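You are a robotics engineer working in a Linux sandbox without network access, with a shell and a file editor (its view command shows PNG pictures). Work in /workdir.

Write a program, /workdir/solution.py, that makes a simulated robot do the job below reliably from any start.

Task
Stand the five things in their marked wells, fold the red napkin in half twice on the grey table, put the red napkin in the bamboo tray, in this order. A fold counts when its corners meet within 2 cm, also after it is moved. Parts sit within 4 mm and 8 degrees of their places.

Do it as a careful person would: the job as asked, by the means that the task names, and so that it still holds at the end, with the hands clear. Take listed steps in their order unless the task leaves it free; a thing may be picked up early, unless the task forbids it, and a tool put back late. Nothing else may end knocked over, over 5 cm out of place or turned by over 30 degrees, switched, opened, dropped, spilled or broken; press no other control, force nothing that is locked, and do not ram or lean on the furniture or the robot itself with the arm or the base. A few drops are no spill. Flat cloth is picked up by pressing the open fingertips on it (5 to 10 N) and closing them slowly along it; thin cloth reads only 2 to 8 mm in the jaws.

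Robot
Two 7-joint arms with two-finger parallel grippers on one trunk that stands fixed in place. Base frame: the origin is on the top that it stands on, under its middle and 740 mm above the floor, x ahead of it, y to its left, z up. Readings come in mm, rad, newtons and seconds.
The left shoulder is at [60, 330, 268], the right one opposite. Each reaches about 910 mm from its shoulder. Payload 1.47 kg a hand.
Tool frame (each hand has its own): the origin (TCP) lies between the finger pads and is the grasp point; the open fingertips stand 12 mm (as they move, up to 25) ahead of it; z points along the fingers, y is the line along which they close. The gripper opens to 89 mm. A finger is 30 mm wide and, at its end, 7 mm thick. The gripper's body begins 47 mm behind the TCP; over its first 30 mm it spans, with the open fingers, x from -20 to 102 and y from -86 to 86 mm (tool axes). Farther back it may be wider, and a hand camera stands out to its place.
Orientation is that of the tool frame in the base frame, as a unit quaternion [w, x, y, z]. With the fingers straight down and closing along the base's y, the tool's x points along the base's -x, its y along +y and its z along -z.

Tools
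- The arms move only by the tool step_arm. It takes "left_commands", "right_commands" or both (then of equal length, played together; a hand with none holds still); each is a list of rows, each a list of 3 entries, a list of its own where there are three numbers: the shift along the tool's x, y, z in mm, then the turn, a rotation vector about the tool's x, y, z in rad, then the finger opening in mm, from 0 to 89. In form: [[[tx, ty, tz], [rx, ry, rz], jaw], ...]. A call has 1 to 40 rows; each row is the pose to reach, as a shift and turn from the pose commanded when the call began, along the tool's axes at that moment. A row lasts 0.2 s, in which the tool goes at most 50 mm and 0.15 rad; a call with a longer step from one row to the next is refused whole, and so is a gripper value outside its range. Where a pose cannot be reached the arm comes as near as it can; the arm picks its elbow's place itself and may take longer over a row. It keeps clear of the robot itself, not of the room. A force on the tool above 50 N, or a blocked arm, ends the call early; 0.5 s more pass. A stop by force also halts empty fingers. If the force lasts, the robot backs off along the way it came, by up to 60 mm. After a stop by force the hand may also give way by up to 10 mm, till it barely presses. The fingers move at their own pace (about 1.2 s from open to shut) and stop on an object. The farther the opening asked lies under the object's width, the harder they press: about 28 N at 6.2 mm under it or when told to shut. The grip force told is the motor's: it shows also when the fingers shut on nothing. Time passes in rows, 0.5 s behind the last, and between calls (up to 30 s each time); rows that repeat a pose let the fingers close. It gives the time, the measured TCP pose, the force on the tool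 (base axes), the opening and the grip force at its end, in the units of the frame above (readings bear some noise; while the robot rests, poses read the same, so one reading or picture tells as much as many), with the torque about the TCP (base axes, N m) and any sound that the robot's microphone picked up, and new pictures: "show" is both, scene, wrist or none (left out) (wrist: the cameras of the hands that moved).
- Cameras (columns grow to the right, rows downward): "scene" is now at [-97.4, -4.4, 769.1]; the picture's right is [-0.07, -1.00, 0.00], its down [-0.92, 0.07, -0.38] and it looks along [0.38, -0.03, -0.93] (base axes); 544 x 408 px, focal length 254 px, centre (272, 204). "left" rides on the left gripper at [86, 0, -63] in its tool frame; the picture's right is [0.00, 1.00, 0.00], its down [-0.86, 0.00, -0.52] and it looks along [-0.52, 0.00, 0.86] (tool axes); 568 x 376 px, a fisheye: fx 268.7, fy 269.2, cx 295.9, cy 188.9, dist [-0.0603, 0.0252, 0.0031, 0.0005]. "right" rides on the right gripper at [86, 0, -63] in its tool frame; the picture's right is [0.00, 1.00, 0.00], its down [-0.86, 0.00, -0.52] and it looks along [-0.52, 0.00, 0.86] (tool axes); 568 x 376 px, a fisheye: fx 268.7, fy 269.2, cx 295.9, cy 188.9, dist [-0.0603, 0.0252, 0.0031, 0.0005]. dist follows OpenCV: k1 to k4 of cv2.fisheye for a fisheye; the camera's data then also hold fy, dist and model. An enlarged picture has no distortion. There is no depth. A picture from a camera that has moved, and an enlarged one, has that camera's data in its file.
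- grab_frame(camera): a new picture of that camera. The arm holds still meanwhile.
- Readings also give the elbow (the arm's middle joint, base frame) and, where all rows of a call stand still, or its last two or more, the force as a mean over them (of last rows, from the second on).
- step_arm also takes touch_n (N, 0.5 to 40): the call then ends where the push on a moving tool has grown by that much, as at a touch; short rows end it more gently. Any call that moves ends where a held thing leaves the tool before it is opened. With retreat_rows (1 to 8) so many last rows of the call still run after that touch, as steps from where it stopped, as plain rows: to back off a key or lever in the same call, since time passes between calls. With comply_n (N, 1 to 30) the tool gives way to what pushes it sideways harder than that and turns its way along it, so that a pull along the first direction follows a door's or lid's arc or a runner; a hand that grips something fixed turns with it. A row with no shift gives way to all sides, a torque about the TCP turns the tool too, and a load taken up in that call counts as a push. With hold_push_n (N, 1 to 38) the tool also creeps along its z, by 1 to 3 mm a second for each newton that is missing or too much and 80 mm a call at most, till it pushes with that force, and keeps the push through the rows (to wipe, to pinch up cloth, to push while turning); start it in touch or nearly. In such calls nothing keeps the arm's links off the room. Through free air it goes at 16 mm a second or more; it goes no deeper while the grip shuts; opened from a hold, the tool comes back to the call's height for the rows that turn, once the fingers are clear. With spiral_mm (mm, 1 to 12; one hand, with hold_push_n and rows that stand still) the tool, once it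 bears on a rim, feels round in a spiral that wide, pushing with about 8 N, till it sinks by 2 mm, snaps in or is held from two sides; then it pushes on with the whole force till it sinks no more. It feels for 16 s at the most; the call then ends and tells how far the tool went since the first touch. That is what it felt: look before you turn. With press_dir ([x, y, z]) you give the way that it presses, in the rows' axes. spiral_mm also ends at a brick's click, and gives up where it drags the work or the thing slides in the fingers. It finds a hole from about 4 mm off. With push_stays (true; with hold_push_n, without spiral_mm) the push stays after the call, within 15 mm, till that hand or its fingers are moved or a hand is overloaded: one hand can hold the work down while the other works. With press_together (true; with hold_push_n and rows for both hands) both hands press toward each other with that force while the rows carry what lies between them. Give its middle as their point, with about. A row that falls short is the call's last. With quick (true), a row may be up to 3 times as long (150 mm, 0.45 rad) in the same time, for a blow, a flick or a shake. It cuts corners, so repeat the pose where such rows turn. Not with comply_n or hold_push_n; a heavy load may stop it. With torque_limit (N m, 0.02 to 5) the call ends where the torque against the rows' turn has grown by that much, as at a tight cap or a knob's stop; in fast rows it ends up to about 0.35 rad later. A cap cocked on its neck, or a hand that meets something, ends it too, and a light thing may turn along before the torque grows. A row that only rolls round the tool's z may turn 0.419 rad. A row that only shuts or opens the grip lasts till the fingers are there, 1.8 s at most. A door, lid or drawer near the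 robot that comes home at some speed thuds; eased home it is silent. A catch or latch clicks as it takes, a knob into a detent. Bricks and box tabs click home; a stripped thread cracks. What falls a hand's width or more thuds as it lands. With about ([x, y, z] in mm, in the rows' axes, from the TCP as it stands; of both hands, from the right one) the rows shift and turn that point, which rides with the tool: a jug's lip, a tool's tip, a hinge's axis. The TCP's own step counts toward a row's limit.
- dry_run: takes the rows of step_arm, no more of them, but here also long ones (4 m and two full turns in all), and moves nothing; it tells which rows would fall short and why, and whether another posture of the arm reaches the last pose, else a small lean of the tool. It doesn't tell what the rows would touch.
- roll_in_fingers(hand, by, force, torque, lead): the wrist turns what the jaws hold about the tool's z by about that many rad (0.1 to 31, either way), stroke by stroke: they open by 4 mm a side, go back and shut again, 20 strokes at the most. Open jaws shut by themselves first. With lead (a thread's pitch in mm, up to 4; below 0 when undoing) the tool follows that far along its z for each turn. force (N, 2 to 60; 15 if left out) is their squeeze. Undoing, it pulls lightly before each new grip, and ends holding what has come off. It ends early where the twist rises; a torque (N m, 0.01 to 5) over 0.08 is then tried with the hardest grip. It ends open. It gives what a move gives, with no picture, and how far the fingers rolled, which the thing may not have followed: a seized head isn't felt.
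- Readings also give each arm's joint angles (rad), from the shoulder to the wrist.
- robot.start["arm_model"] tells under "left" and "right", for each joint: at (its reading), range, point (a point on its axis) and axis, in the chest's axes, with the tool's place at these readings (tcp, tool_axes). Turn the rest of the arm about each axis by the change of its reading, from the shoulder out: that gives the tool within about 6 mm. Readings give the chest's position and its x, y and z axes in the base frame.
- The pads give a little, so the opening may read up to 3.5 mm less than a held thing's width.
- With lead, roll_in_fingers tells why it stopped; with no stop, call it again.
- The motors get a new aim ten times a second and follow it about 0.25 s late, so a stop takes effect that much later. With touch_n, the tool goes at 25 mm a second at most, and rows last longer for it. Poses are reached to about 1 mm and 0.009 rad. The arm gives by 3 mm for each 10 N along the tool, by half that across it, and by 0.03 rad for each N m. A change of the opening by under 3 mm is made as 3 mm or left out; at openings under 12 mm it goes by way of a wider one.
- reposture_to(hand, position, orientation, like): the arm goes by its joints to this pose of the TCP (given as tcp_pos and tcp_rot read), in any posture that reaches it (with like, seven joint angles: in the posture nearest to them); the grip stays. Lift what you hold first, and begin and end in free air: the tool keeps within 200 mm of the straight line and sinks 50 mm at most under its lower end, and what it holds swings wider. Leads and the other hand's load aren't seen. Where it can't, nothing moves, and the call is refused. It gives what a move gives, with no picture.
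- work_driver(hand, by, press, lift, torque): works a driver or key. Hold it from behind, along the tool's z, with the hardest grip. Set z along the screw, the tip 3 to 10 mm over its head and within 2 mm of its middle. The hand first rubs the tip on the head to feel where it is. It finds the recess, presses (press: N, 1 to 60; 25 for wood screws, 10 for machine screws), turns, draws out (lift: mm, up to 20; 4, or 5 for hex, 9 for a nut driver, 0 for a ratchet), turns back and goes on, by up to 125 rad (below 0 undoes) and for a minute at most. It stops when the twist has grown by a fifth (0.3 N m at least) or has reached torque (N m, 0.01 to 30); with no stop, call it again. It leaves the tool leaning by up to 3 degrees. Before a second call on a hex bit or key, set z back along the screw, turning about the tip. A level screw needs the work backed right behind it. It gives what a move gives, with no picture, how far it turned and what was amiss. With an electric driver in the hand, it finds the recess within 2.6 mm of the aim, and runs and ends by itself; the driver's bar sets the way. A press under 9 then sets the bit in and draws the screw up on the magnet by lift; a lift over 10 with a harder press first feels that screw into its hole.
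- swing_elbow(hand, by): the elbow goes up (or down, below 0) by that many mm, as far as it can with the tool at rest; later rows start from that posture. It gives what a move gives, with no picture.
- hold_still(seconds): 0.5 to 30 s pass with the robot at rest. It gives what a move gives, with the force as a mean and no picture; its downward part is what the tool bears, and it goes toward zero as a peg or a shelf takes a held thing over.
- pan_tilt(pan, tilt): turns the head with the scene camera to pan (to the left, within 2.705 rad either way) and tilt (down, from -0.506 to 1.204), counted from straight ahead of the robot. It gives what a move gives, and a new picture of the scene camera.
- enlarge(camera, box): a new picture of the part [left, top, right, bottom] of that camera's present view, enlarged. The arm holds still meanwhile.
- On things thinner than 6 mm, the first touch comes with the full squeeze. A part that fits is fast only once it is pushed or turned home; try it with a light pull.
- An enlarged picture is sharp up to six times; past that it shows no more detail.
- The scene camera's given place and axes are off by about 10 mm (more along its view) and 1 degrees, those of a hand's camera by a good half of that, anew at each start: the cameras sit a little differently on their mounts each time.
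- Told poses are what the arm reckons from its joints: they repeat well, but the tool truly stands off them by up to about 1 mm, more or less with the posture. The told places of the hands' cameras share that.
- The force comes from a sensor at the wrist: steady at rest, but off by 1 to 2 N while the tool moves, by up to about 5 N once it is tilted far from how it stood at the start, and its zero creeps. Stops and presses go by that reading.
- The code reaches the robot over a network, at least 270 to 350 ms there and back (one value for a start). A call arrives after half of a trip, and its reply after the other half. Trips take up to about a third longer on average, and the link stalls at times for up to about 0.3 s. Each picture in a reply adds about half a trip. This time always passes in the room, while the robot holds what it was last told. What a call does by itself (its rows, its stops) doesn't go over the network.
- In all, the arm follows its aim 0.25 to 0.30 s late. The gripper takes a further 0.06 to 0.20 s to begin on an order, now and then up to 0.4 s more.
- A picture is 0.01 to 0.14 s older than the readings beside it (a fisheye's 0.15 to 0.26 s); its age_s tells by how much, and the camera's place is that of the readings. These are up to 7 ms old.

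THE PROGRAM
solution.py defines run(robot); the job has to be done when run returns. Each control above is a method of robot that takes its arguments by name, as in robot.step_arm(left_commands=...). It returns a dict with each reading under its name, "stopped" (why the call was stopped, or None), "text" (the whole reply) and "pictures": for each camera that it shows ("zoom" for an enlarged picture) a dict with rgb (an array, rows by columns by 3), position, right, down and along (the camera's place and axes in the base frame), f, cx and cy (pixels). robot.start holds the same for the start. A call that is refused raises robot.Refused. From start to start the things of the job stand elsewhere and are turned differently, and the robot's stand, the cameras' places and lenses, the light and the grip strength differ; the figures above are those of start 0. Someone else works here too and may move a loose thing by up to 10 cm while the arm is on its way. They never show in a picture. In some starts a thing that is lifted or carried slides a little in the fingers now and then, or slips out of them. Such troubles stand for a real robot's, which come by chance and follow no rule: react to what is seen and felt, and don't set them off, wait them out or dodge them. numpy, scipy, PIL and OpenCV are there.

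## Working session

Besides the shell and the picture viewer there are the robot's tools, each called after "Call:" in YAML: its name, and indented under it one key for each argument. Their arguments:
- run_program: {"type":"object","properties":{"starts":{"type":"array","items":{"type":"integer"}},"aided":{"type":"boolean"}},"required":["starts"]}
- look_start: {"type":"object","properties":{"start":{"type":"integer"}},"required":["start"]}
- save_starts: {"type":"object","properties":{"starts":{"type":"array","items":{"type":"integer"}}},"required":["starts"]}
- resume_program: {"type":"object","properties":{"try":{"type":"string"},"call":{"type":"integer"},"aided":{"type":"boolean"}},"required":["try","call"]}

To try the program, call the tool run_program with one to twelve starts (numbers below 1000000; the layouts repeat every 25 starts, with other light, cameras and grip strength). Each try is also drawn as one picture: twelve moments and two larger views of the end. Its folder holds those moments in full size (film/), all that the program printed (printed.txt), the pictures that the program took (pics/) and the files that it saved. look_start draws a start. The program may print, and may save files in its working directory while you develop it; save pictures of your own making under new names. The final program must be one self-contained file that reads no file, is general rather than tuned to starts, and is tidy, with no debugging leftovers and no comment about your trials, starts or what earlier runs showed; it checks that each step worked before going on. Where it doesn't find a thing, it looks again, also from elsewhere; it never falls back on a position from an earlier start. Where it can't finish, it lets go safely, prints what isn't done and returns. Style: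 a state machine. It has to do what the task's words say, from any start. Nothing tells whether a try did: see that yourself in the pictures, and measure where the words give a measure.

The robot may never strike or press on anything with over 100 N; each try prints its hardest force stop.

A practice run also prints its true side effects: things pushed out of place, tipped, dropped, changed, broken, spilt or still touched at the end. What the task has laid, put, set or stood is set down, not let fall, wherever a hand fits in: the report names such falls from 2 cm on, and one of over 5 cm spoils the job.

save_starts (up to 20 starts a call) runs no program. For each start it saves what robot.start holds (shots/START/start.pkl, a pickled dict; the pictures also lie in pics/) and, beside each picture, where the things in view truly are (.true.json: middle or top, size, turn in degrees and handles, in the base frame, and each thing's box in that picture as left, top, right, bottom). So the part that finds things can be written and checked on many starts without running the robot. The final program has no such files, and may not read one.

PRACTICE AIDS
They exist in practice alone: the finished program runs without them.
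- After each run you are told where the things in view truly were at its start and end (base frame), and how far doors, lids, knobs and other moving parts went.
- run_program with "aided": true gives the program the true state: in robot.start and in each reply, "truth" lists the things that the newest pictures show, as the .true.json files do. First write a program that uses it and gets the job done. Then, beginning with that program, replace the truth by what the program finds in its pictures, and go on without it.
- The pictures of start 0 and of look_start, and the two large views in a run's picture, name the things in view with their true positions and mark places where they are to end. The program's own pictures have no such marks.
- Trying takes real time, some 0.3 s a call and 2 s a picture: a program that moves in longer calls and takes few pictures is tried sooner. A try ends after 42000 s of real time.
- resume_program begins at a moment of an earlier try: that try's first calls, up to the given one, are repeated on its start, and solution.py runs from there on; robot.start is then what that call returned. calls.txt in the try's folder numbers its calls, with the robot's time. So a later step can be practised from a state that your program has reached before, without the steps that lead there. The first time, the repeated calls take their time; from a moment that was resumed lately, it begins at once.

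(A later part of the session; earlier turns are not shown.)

View /workdir/pics/a.png

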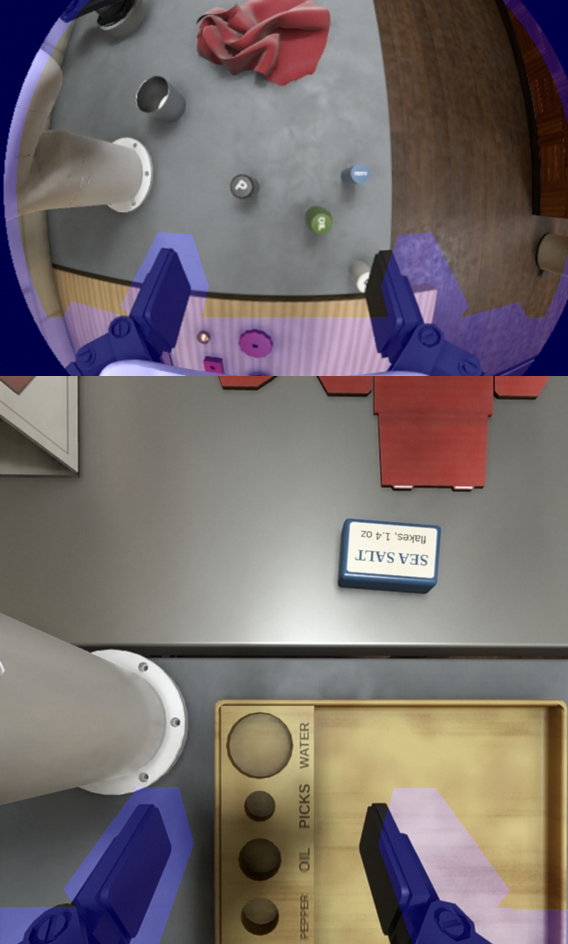

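```bash
cd /workdir && ls -la . src dev runs && cat src/a_motion.py
```

```text
.:
total 44
drwxr-xr-x  8 agent agent 4096 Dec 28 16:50 .
drwxr-xr-x 22 root  root  4096 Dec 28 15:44 ..
drwxr-xr-x  2 agent agent 4096 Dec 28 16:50 dev
drwxr-xr-x  2 agent agent 4096 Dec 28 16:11 pics
drwxr-xr-x 15 agent agent 4096 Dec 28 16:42 runs
drwxr-xr-x 27 agent agent 4096 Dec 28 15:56 shots
-rw-r--r--  1 agent agent 6282 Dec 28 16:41 solution.py
drwxr-xr-x  2 agent agent 4096 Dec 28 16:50 src
drwxr-xr-x  3 agent agent 4096 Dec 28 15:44 start0
-rw-r--r--  1 agent agent  626 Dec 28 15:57 tab.py

dev:
total 64
drwxr-xr-x 2 agent agent 4096 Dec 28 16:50 .
drwxr-xr-x 8 agent agent 4096 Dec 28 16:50 ..
-rw-r--r-- 1 agent agent 2495 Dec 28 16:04 base.py
-rw-r--r-- 1 agent agent  911 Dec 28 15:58 e1.py
-rw-r--r-- 1 agent agent 1354 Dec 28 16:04 e2.py
-rw-r--r-- 1 agent agent 2035 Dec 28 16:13 e3.py
-rw-r--r-- 1 agent agent 1708 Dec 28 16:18 e4.py
-rw-r--r-- 1 agent agent 2265 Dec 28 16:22 e5.py
-rw-r--r-- 1 agent agent 1650 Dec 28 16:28 e6.py
-rw-r--r-- 1 agent agent 1993 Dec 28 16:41 e7.py
-rw-r--r-- 1 agent agent 1794 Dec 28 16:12 kin.py
-rw-r--r-- 1 agent agent  707 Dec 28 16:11 mont.py
-rw-r--r-- 1 agent agent 1460 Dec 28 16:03 t1.py
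-rw-r--r-- 1 agent agent 1060 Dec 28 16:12 t2.py
-rw-r--r-- 1 agent agent 3409 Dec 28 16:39 t3.py
-rw-r--r-- 1 agent agent 1288 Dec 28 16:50 t4.py

runs:
total 60
drwxr-xr-x 15 agent agent 4096 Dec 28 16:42 .
drwxr-xr-x  8 agent agent 4096 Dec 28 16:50 ..
drwxr-xr-x  3 agent agent 4096 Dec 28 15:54 002_start1
drwxr-xr-x  4 agent agent 4096 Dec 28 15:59 004_start0
drwxr-xr-x  4 agent agent 4096 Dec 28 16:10 005_start0
drwxr-xr-x  4 agent agent 4096 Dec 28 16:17 006_start10
drwxr-xr-x  4 agent agent 4096 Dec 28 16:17 006_start15
drwxr-xr-x  4 agent agent 4096 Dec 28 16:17 006_start3
drwxr-xr-x  4 agent agent 4096 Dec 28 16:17 006_start7
drwxr-xr-x  4 agent agent 4096 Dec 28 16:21 007_start3
drwxr-xr-x  4 agent agent 4096 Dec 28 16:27 008_start7
drwxr-xr-x  4 agent agent 4096 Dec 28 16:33 009_start0
drwxr-xr-x  4 agent agent 4096 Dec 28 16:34 009_start1
drwxr-xr-x  4 agent agent 4096 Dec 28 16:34 009_start3
drwxr-xr-x  4 agent agent 4096 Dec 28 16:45 010_start15

src:
total 36
drwxr-xr-x 2 agent agent  4096 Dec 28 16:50 .
drwxr-xr-x 8 agent agent  4096 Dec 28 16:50 ..
-rw-r--r-- 1 agent agent 13437 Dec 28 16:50 a_motion.py
-rw-r--r-- 1 agent agent  9978 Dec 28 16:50 b_vision.py
import cv2
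import numpy as np
from scipy.optimize import least_squares
from scipy.spatial.transform import Rotation

PI = np.pi
HANDS = ("left", "right")
UP = np.array([0.0, 0.0, 1.0])

# Lengths are in mm and angles in rad, in the base frame. A hand's pose is the array
# [x, y, z, heading, pitch]: heading is the way its camera side faces, and a positive
# pitch swings the fingers from straight down toward that way. The jaws close level.

WALL_X = -115.0         # no part of an arm's axis goes farther back than this
BASE_ROOM = 93.0        # the fingers stay this far from the axis of an arm's foot
FINGERTIP = 23.5        # nearly shut fingertips stand this far ahead of the TCP


class Trouble(Exception):
    """A step did not work out."""


# ---------------------------------------------------------------- geometry

def unit(angle):
    return np.array([np.cos(angle), np.sin(angle)])


def angle_of(vector):
    return float(np.arctan2(vector[1], vector[0]))


def wrap(angle):
    return (angle + PI) % (2 * PI) - PI


def length(vector):
    return np.linalg.norm(vector, axis=-1)


def turned(points, angle):
    """Plane points turned about the origin."""
    c, s = np.cos(angle), np.sin(angle)
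    return np.asarray(points) @ np.array([[c, s], [-s, c]])


def at_height(points, z):
    points = np.asarray(points, float)
    return np.concatenate([points, np.zeros(points.shape[:-1] + (1,)) + z], axis=-1)


def ring(count):
    return unit(np.arange(count) * 2 * PI / count).T


def matrix_of(rotvec):
    return cv2.Rodrigues(np.asarray(rotvec, float))[0]


def rotvec_of(matrix):
    return Rotation.from_matrix(matrix).as_rotvec()


def pose_of(xy, z, heading, pitch=0.0):
    return np.array([xy[0], xy[1], z, heading, pitch], float)


def axes_of(pose):
    """The tool's axes as the columns of a matrix."""
    (c, s), (cp, sp) = unit(pose[3]), unit(pose[4])
    return np.array([[cp * c, s, sp * c], [cp * s, -c, sp * s], [sp, 0.0, -cp]])


def raised(pose, by):
    return pose + [0, 0, by, 0, 0]


def shifted(pose, by):
    return pose + [by[0], by[1], 0, 0, 0]


def steps_between(start, goal, stride, turn=0.14):
    """Poses from after start up to goal, at most stride and turn apart."""
    change = goal - start
    count = int(np.ceil(max(length(change[:3]) / stride, length(change[3:]) / turn, 1)))
    return [start + change * (i + 1) / count for i in range(count)]


def hand_points(opening):
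    """Points all over the fingers, knuckles and the body's near end, in the tool frame."""
    half = opening / 2
    parts = [((-15, 15), (half, half + 8), (6, FINGERTIP)),
             ((-15, 15), (half, half + 13), (-20, 5)),
             ((-15, 15), (half, half + 20), (-33, -20)),
             ((-15, 15), (half, half + 32), (-47, -34)),
             ((-20, 20), (0, max(half + 42, 60)), (-77, -47)),
             ((-42, 42), (0, 55), (-140, -80))]
    points = []
    for part in parts:
        lines = [np.linspace(a, b, int(np.ceil((b - a) / 11)) + 1) for a, b in part]
        points.append(np.stack(np.meshgrid(*lines), -1).reshape(-1, 3))
    points = np.vstack(points)
    return np.vstack([points, points * [1, -1, 1]])


# ---------------------------------------------------------------- arms

class Arm:
    """Kinematics of one arm, to foresee where its joints and its elbow will go."""

    def __init__(self, model, chest):
        self.zero = np.array(model["at"])
        self.low, self.high = np.array(model["range"]).T
        self.points = np.array(model["point"]) + chest
        self.axes = np.array(model["axis"]) / length(model["axis"])[:, None]
        self.tcp = np.array(model["tcp"]) + chest
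        self.tool = np.array(model["tool_axes"]).T
        self.foot = self.points[0, :2]

    def forward(self, joints):
        """The TCP, the tool's axes, and a point and the direction of each joint's axis."""
        turn, shift = np.eye(3), np.zeros(3)
        points, axes = np.empty((7, 3)), np.empty((7, 3))
        for i in range(7):
            points[i], axes[i] = turn @ self.points[i] + shift, turn @ self.axes[i]
            step = matrix_of(axes[i] * (joints[i] - self.zero[i]))
            turn, shift = step @ turn, step @ (shift - points[i]) + points[i]
        return turn @ self.tcp + shift, turn @ self.tool, points, axes

    def solve(self, pose, joints, free=np.ones(7), rounds=8):
        """Joint angles for the pose by least change of the free joints, or None."""
        want = axes_of(pose)
        for _ in range(rounds):
            tcp, tool, points, axes = self.forward(joints)
            error = np.r_[(pose[:3] - tcp) / 300, cv2.Rodrigues(want @ tool.T)[0].ravel()]
            if np.abs(error).max() < 2e-3:
                return joints
            jacobian = np.vstack([np.cross(axes, tcp - points).T / 300, axes.T]) * free
            change = jacobian.T @ np.linalg.solve(jacobian @ jacobian.T + 1e-4 * np.eye(6), error)
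            joints = joints + change * min(1.0, 0.5 / np.abs(change).max())
        return None

    def is_sound(self, joints):
        """Whether the joints are off their ends and the elbow is off the wall."""
        return (joints is not None
                and np.all(joints > self.low + 0.04) and np.all(joints < self.high - 0.04)
                and self.forward(joints)[2][2:5, 0].min() > WALL_X)

    def posture(self, pose):
        """Joint angles for the pose with the elbow straight up, or None."""
        wrist = pose[:3] - 247 * axes_of(pose)[:, 2]
        bearing, side = angle_of(wrist[:2] - self.foot), np.sign(self.axes[0, 2])
        seed = np.array([side * bearing, 0, 0, 2.0, 0, 1.1, side * wrap(bearing - pose[3])])
        joints = self.solve(pose, seed, free=np.array([1, 1, 0, 1, 1, 1, 1]), rounds=30)
        if joints is not None:
            joints[6] = wrap(joints[6])
        return joints if self.is_sound(joints) else None

    def follow(self, joints, poses):
        """Joint angles after the poses are followed in turn; None if that is unsound."""
        for pose in poses:
            joints = self.solve(pose, joints)
            if not self.is_sound(joints):
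                return None
        return joints

    def elbow_lean(self, joints):
        """How far the elbow stands beside the upright plane through shoulder and wrist."""
        points = self.forward(joints)[2][:, :2] - self.foot
        return abs(turned(points[3], -angle_of(points[4]))[1])


class Rig:
    """The robot's controls in terms of poses in the base frame."""

    def __init__(self, robot):
        self.robot = robot
        self.reading = robot.start
        chest = np.array(robot.start["chest position"])
        self.arms = {hand: Arm(robot.start["arm_model"][hand], chest) for hand in HANDS}
        self.jaw = {hand: min(89.0, self.gap(hand)) for hand in HANDS}
        self.aim = {hand: self.measured(hand) for hand in HANDS}
        self.fix = {camera: np.zeros(6) for camera in HANDS + ("scene",)}

    def gap(self, hand):
        return float(self.reading[hand + "_finger_gap"])

    def force(self, hand):
        return np.array(self.reading[hand + "_force"], float)

    def joints(self, hand):
        return np.array(self.reading[hand + "_joint angles"], float)

    def measured(self, hand):
        w, x, y, z = self.reading[hand + "_tcp_rot"]
        return (np.array(self.reading[hand + "_tcp_pos"], float),
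                Rotation.from_quat([x, y, z, w]).as_matrix())

    def pose(self, hand):
        """The pose last commanded."""
        place, axes = self.aim[hand]
        return np.r_[place, np.arctan2(axes[0, 1], -axes[1, 1]), np.arctan2(axes[2, 0], -axes[2, 2])]

    def rows(self, hand, poses, jaws):
        place, axes = self.aim[hand]
        return [[(axes.T @ (pose[:3] - place)).tolist(),
                 rotvec_of(axes.T @ axes_of(pose)).tolist(), float(jaw)]
                for pose, jaw in zip(poses, jaws)]

    def play(self, tracks, jaws=None, **options):
        """Plays a list of poses for each hand, together. Returns why it stopped, or None.

        jaws gives a hand one opening, or one for each pose.
        """
        count = max(len(poses) for poses in tracks.values())
        tracks = {hand: list(poses) + [poses[-1]] * (count - len(poses)) for hand, poses in tracks.items()}
        jaws = {hand: np.zeros(count) + (jaws or {}).get(hand, self.jaw[hand]) for hand in tracks}
        first = 0
        while first < count:
            last = min(count, first + 40)
            while max(abs(poses[last - 1][3] - poses[first][3]) for poses in tracks.values()) > 2.7:
                last -= 1
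            commands = {hand + "_commands": self.rows(hand, poses[first:last], jaws[hand][first:last])
                        for hand, poses in tracks.items()}
            self.reading = self.robot.step_arm(**commands, **options)
            stopped = self.reading["stopped"]
            for hand, poses in tracks.items():
                self.jaw[hand] = float(jaws[hand][last - 1])
                self.aim[hand] = poses[last - 1][:3].copy(), axes_of(poses[last - 1])
                if stopped or "hold_push_n" in options or self.lag(hand) > 6:
                    self.aim[hand] = self.measured(hand)
            if stopped:
                return stopped
            first = last
        return None

    def lag(self, hand):
        return float(length(self.measured(hand)[0] - self.aim[hand][0]))

    def line(self, hand, goals, stride=45.0):
        """Poses in straight lines through the goals, turning the short way to the first."""
        pose, poses = self.pose(hand), []
        pose[3] = goals[0][3] + wrap(pose[3] - goals[0][3])
        for goal in goals:
            poses += steps_between(pose, goal, stride)
            pose = goal
        return poses

    def move(self, hand, *goals, stride=45.0, jaw=None, **options):
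        """Moves one hand in straight lines. Returns why it stopped, or None."""
        return self.play({hand: self.line(hand, goals, stride)},
                         None if jaw is None else {hand: jaw}, **options)

    def set_jaw(self, hand, opening):
        return self.play({hand: [self.pose(hand)]}, {hand: opening})

    def reaches(self, hand, poses):
        """Whether the robot itself finds all of the poses in reach, taken in turn."""
        rows = self.rows(hand, poses, [self.jaw[hand]] * len(poses))
        return "short" not in self.robot.dry_run(**{hand + "_commands": rows})["text"]

    def repose(self, hand, joints):
        """Brings an arm into a posture by its joints, through free air."""
        place, axes = self.arms[hand].forward(joints)[:2]
        x, y, z, w = Rotation.from_matrix(axes).as_quat()
        try:
            self.reading = self.robot.reposture_to(hand=hand, position=place.tolist(),
                                                   orientation=[w, x, y, z], like=joints.tolist())
        except self.robot.Refused as refusal:
            raise Trouble(f"the {hand} arm cannot change its posture: {refusal}")
        self.aim[hand] = place, axes
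        if self.reading["stopped"] or self.lag(hand) > 6:
            self.aim[hand] = self.measured(hand)
            raise Trouble(f"the {hand} arm did not arrive")

    def route(self, hand, goal):
        """A straight way to the goal that keeps the arm sound and its elbow up, or None."""
        arm, poses = self.arms[hand], self.line(hand, [goal])
        joints = arm.follow(self.joints(hand), poses)
        return poses if joints is not None and arm.elbow_lean(joints) < 90 else None

    def travel(self, hand, goal, jaw=None):
        """Takes an empty hand to a pose in free air: straight if it can, else by its joints."""
        poses = self.route(hand, goal)
        if poses is None or self.play({hand: poses}, None if jaw is None else {hand: jaw}) \
                or length(self.measured(hand)[0] - goal[:3]) > 6:
            joints = self.arms[hand].posture(goal)
            if joints is None:
                raise Trouble(f"the {hand} hand cannot reach its goal")
            self.repose(hand, joints)
            if jaw is not None and abs(jaw - self.gap(hand)) > 2:
                self.set_jaw(hand, jaw)

    def look(self, camera, around=None):
        """A new picture: the whole view, or enlarged so that it just holds the given points."""
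        if around is None:
            picture = self.robot.grab_frame(camera=camera)["pictures"][camera]
        else:
            whole = self.foreseen(camera)
            pixels = whole.project(np.asarray(around, float))
            size = np.array(whole.rgb.shape[1::-1])
            box = np.r_[np.clip(pixels.min(0), 0, size - 20), np.clip(pixels.max(0) + 1, 20, size)]
            picture = self.robot.enlarge(camera=camera, box=[int(v) for v in box])["pictures"]["zoom"]
        return View(picture, self.fix[camera], self.hand_of(camera))

    def hand_of(self, camera):
        return (*self.measured(camera), self.gap(camera)) if camera in HANDS else None

    def foreseen(self, camera):
        """The camera's view from where it is now, with the picture taken at the start."""
        picture = dict(self.robot.start["pictures"][camera])
        if camera in HANDS:
            place, axes = self.measured(camera)
            picture["position"] = place + axes @ CAMERA_PLACE
            picture["right"], picture["down"], picture["along"] = CAMERA_AXES @ axes.T
        return View(picture, self.fix[camera])
```

```bash
cd /workdir && cat src/b_vision.py && cat dev/t4.py && cat dev/e2.py && cat tab.py
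```

```text
# ---------------------------------------------------------------- cameras

CAMERA_PLACE = np.array([86.0, 0.0, -63.0])
CAMERA_AXES = np.array([[0, 1, 0], [-0.8555, 0, -0.5178], [-0.5178, 0, 0.8555]])
STRAIGHT_DOWN = 0.544   # the pitch at which a hand's camera looks straight down


class View:
    """A picture and its camera. fix is the camera's true shift and turn on its mount."""

    def __init__(self, picture, fix, hand=None):
        self.picture, self.hand = picture, hand
        self.rgb = np.asarray(picture["rgb"], np.float32)
        self.focal = np.array([picture["f"], picture.get("fy", picture["f"])], float)
        self.centre = np.array([picture["cx"], picture["cy"]], float) - 0.5
        self.dist = picture["dist"] if picture.get("model") == "fisheye" else None
        self.mount(fix)

    def mount(self, fix):
        told = np.array([self.picture[name] for name in ("right", "down", "along")], float)
        self.place = np.array(self.picture["position"], float) + fix[:3] @ told
        self.axes = matrix_of(fix[3:]).T @ told

    def project(self, points):
        local = (points - self.place) @ self.axes.T
        flat = local[..., :2] / np.maximum(local[..., 2:], 1.0)
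        if self.dist is not None:
            radius = np.maximum(length(flat), 1e-9)
            slant = np.arctan(radius)
            bent = slant * np.polyval([*self.dist[::-1], 1.0], slant ** 2)
            flat = flat * (bent / radius)[..., None]
        return flat * self.focal + self.centre

    def sample(self, image, points, outside=0):
        """The image's values where a two-dimensional array of points is seen."""
        return cv2.remap(image, self.project(points).astype(np.float32), None, cv2.INTER_LINEAR,
                         borderValue=(outside,) * 4)

    def open_part(self):
        """1 where the picture shows the room, 0 where it shows the hand or lies off the lens."""
        mask = np.ones(self.rgb.shape[:2], np.float32)
        if self.dist is not None:
            rows, columns = np.indices(mask.shape)
            mask[np.hypot(columns - self.centre[0], rows - self.centre[1]) > 1.04 * self.focal[0]] = 0
        if self.hand is not None:
            place, axes, opening = self.hand
            half, tip = opening / 2, FINGERTIP + 2 - 11 * (opening / 89) ** 3
            boxes = [((-17, 17), (side * (half - 2), side * (half + wide)), ends)
                     for side in (-1, 1) for wide, ends in ((14, (-25, tip)), (38, (-60, tip - 44)))]
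            for box in boxes + [((-20, 24), (-90, 90), (-70, -45))]:
                corners = np.stack(np.meshgrid(*[np.linspace(*ends, 3) for ends in box]), -1)
                pixels = self.project(corners.reshape(-1, 3) @ axes.T + place)
                cv2.fillConvexPoly(mask, cv2.convexHull(np.clip(pixels, -9e3, 9e3).astype(np.int32)), 0)
        return mask


class Plan:
    """A square grid of places in a level plane; rows run along x and columns along y."""

    def __init__(self, low, high, cell):
        self.low, self.cell = np.array(low, float), cell
        lines = [np.arange(a, b, cell) for a, b in zip(low, high)]
        self.places = np.stack(np.meshgrid(*lines, indexing="ij"), -1)

    def draw(self, view, image, z, outside=0):
        return view.sample(image, at_height(self.places, z), outside)

    def place_of(self, pixels):
        """Places of (column, row) pairs."""
        return self.low + np.asarray(pixels, float)[..., ::-1] * self.cell

    def pixel_of(self, places):
        return ((np.asarray(places, float) - self.low) / self.cell)[..., ::-1]


def blurred(image, sigma):
    return cv2.GaussianBlur(image, (0, 0), sigma)


def trace_circle(view, image, middle, z, radius, reach, rising=False, mask=None):
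    """Follows a level circle's edge, looking reach to either side of where it is expected.

    Returns its middle, its radius and the share of its round that was seen as an edge.
    rising asks for an image that grows brighter outward.
    """
    ways, middle = ring(72), np.array(middle, float)
    mask = view.open_part() if mask is None else mask
    share = 0.0
    for span in (reach, max(reach / 2.5, 1.2), 1.2):
        offsets = np.linspace(-span, span, 41)
        points = at_height(middle + ways[:, None] * (radius + offsets)[:, None], z)
        slope = np.gradient(view.sample(image, points).reshape(72, 41, -1), offsets, axis=1)
        slope = slope.mean(-1) if rising else length(slope)
        slope[:, [0, -1]] = 0
        best = slope.argmax(1)
        usable = (view.sample(mask, points).min(1) > 0.99) & (slope.max(1) > 1.5) & (best > 1) & (best < 39)
        if usable.sum() < 12:
            return middle, radius, 0.0
        design, edges = np.c_[ways, np.ones(72)][usable], offsets[best][usable]
        weights, change = np.ones(len(edges)), np.zeros(3)
        for scale in (span, span / 2, span / 4, 0.35, 0.35):
            change = np.linalg.solve((design.T * weights) @ design + np.diag([0.05, 0.05, 2.0]),
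                                     (design.T * weights) @ edges)
            weights = 1 / (1 + ((edges - design @ change) / scale) ** 2) ** 2
        middle, radius = middle + change[:2], radius + change[2]
        share = np.sum(np.abs(edges - design @ change) < 0.6) / 72
    return middle, radius, share


# ---------------------------------------------------------------- tray

TRAY_SIZE = np.array([300.0, 258.0])
TRAY_RIM = 20.0
TRAY_FLOOR = 5.0
TRAY_OPEN = np.array([[-64.0, -123.0], [144.0, 123.0]])    # the open part, from the tray's middle
WELL_TOP = 21.5
WELLS = np.array([[-112.0, y] for y in (-100.0, -54.0, -6.0, 39.0, 90.0)])
WELL_RADII = np.array([16.0, 16.0, 18.0, 13.0, 28.0])


def on_tray(tray, points):
    """Base-frame places of points given in the frame of a tray at (x, y, turn)."""
    return tray[:2] + turned(points, tray[2])


def corners_of(low, high):
    return np.array([low, [high[0], low[1]], high, [low[0], high[1]]], float)


def find_tray(view):
    """The tray's rough (x, y, turn): a yellow rectangle of its size with no yellow round it."""
    plan = Plan((-20, -400), (680, 660), 5.0)
    red, green, blue = np.moveaxis(plan.draw(view, blurred(view.rgb, 1.0), TRAY_RIM) + 8, -1, 0)
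    tint = np.log(np.sqrt(red * green) / blue)
    grey = np.median(tint[np.abs(plan.places - (250, 0)).max(-1) < 220])
    yellow = ((tint - grey > 0.22) & (green > 0.62 * red) & (green > 45)).astype(np.float32)
    offsets = Plan((-225, -225), (226, 226), 5.0).places
    best = (0.0, None)
    for turn in np.radians(np.arange(-24, 25, 3)):
        beyond = (np.abs(turned(offsets, -turn)) - TRAY_SIZE / 2).max(-1)
        inner, outer = beyond < 0, (beyond > 0) & (beyond < 30)
        pattern = (inner / inner.sum() - 0.8 * outer / outer.sum()).astype(np.float32)
        score = cv2.filter2D(yellow, -1, pattern, borderType=cv2.BORDER_CONSTANT)
        if score.max() > best[0]:
            best = score.max(), np.r_[plan.places.reshape(-1, 2)[score.argmax()], turn]
    return best[1] if best[0] > 0.5 else None


def find_wells(view, tray, wanted, reach):
    """Middles of the wanted wells, by number, that are seen within reach of where they were."""
    light = blurred(view.rgb[..., :2].mean(-1), 0.8)
    mask = view.open_part()
    middles = on_tray(tray, WELLS)
    margin = reach + 45
    plan = Plan(middles.min(0) - margin, middles.max(0) + margin, 1.0)
    flat = blurred(np.log(plan.draw(view, light, WELL_TOP) + 10), 1.5)
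    clear = cv2.erode(plan.draw(view, mask, WELL_TOP), np.ones((9, 9)))
    slopes = np.array(np.gradient(flat)) * clear
    slopes *= 0.03 / np.maximum(np.hypot(*slopes), 0.03)
    offsets = Plan((-32, -32), (33, 33), 1.0).places
    rims = {}
    for i in wanted:
        band = np.exp(-0.5 * (length(offsets) - WELL_RADII[i]) ** 2)
        outward = offsets / np.maximum(length(offsets), 1)[..., None] * (band / band.sum())[..., None]
        rims[i] = sum(cv2.filter2D(slopes[k].astype(np.float32), -1, outward[..., k]) for k in (0, 1))
    shifts = Plan((-reach, -reach), (reach + 1, reach + 1), 1.0).places
    broad = {i: cv2.dilate(rim, np.ones((7, 7))) + rim for i, rim in rims.items()}
    best = (-np.inf, middles)
    for turn in np.radians(np.arange(-6, 7, 2)):
        row = middles[2] + turned(middles - middles[2], turn)
        score = sum(cv2.remap(broad[i], plan.pixel_of(row[i] + shifts).astype(np.float32), None, 1)
                    for i in wanted) - 0.01 * abs(turn)
        if score.max() > best[0]:
            best = score.max(), row + shifts.reshape(-1, 2)[score.argmax()]
    found = {}
    for i in wanted:
        near = np.where(length(plan.places - best[1][i]) < 7, rims[i], -1)
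        guess = plan.places.reshape(-1, 2)[near.argmax()]
        middle, radius, share = trace_circle(view, light, guess, WELL_TOP, WELL_RADII[i], 3.0, True, mask)
        if share > 0.5 and abs(radius / WELL_RADII[i] - 1) < 0.12:
            found[i] = middle
    return found


def calibrate(sightings, tray):
    """Fits the tray's place and the hand cameras' mounts to where the wells were seen.

    sightings lists (camera, view, well numbers, pixels). Returns the tray, the fixes and
    the largest miss in mm.
    """
    def unpack(values):
        return values[:3], dict(zip(HANDS, values[3:].reshape(2, 6)))

    def misses(values):
        place, fixes = unpack(values)
        found = []
        for camera, view, numbers, pixels in sightings:
            view.mount(fixes[camera])
            wells = at_height(on_tray(place, WELLS[numbers]), WELL_TOP)
            found.append((view.project(wells) - pixels) * (view.place[2] - WELL_TOP) / view.focal)
        return np.concatenate(found).ravel()

    spread = np.tile([5, 5, 8, 0.01, 0.01, 0.01], 2)
    fit = least_squares(lambda values: np.r_[misses(values) / 0.5, values[3:] / spread],
                        np.r_[tray, np.zeros(12)], x_scale=np.r_[5, 5, 0.02, spread])
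    return (*unpack(fit.x), np.abs(misses(fit.x)).max())
import pickle,json,time
exec(open('src/a_motion.py').read()); exec(open('src/b_vision.py').read())
np.set_printoptions(precision=2, suppress=True, linewidth=170)
TY={s:270 for s in range(25)}; TY.update({3:320,5:320,23:320,11:220,14:220,15:220})
for s in range(25):
    d=pickle.load(open(f'shots/{s}/start.pkl','rb')); t0=time.time()
    t=find_tray(View(d['pictures']['scene'],np.zeros(6))); print(s,None if t is None else t-[300.5,TY[s],0],end='; ')
print(time.time()-t0)
for s in (3,7,10,15):
    D=pickle.load(open(f'runs/006_start{s}/pics.pkl','rb')); S=[]; tray=np.array([315,TY[s]-20,0.03]);t0=time.time()
    for t in ('t3z','t4z'):
        v=View(D[t],np.zeros(6),(*D[t]['tcp'],88.8)); f=find_wells(v,tray,range(5),45); print(s,t,{k:(x-on_tray([300.5,TY[s],0],WELLS[k])).round(1).tolist() for k,x in f.items()})
        S.append(('right',v,list(f),v.project(at_height(list(f.values()),WELL_TOP))))
    tr,fx,m=calibrate(S,tray); print(tr,fx['right'][:3],fx['right'][3:]*57.3,m,time.time()-t0)
v=View(D['over'],np.zeros(6),(*D['over']['tcp'],88.8)); v2=View(D['t4z'],np.zeros(6),(*D['t4z']['tcp'],88.8))
cv2.imwrite('pics/a.png',np.vstack([(x.rgb*x.open_part()[...,None]+(1-x.open_part())[...,None]*(x.rgb*[1,1,1]+[0,0,70])) for x in (v,v2)])[:,:,::-1].clip(0,255).astype('u1'))
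def run(robot):
    b = Bot(robot)
    n = nap(robot.start); c = np.array(n['own_corners'])
    print(robot.dry_run(right_commands=[[[0,0,100],[0,0,0],50],[[0,600,100],[0,0,2],50]])['text'])
    pl = c[2] + np.array([18,-22,0]); pr = c[3] + np.array([-20,20,0])
    Rl = down(-0.7); Rr = down(0.8)
    b.move({'left':([pl[0],pl[1],150], Rl, 40), 'right':([pr[0],pr[1],150], Rr, 40)})
    r = b.move({'left':([pl[0],pl[1],60], Rl, 40), 'right':([pr[0],pr[1],60], Rr, 40)}, show='both'); brief(r)
    r = b.move({'left':([pl[0],pl[1],32], Rl, 40), 'right':([pr[0],pr[1],32], Rr, 40)}); brief(r)
    for h,p,R in (('left',pl,Rl),('right',pr,Rr)):
        r = b.move({h:([p[0],p[1],10], R, 40)}, step=3, touch_n=4); brief(r,'touch')
        r = b.last = robot.step_arm(**{h+'_commands':rowsj([40]*3+list(np.linspace(40,0,15))+[0]*3)}, hold_push_n=7, show='wrist'); brief(r,'pinch'); b.jaw[h]=0
    r = b.move({'left':([pl[0],pl[1],70], Rl, 0), 'right':([pr[0],pr[1],70], Rr, 0)}, step=10, show='both'); brief(r); print(nap(r))
    r = b.move({'left':([300,120,200], down(0), 0), 'right':([300,-120,200], down(0), 0)}, step=20, show='both'); brief(r); print(nap(r))
    r = b.move({'left':([350,130,380], down(0), 0), 'right':([350,-130,380], down(0), 0)}, step=20, show='both'); brief(r); print(nap(r))
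    robot.enlarge(camera='scene', box=[170,0,370,200])
import json,glob
for s in range(25):
    th={}
    for c in ['scene','left','right']:
        for t in json.load(open(f'shots/{s}/pics/000_{c}.true.json'))['things']:
            th.setdefault(t['name'],t)
    print('--',s)
    for n in ['salt shaker','pepper shaker','oil cruet','toothpick case','water cup','bamboo tray']:
        t=th.get(n)
        print('  ',n, (t['centre'],t['size'],t['yaw']) if t else None, end=';')
    t=th['red napkin']; print('\n   nap',t['centre'],t['own_corners'],t['top_z'],t['lies_open'], th['grey table']['top'], th['grey table']['size'], th['grey table']['yaw'])
    if s<2: print(list(th))
```

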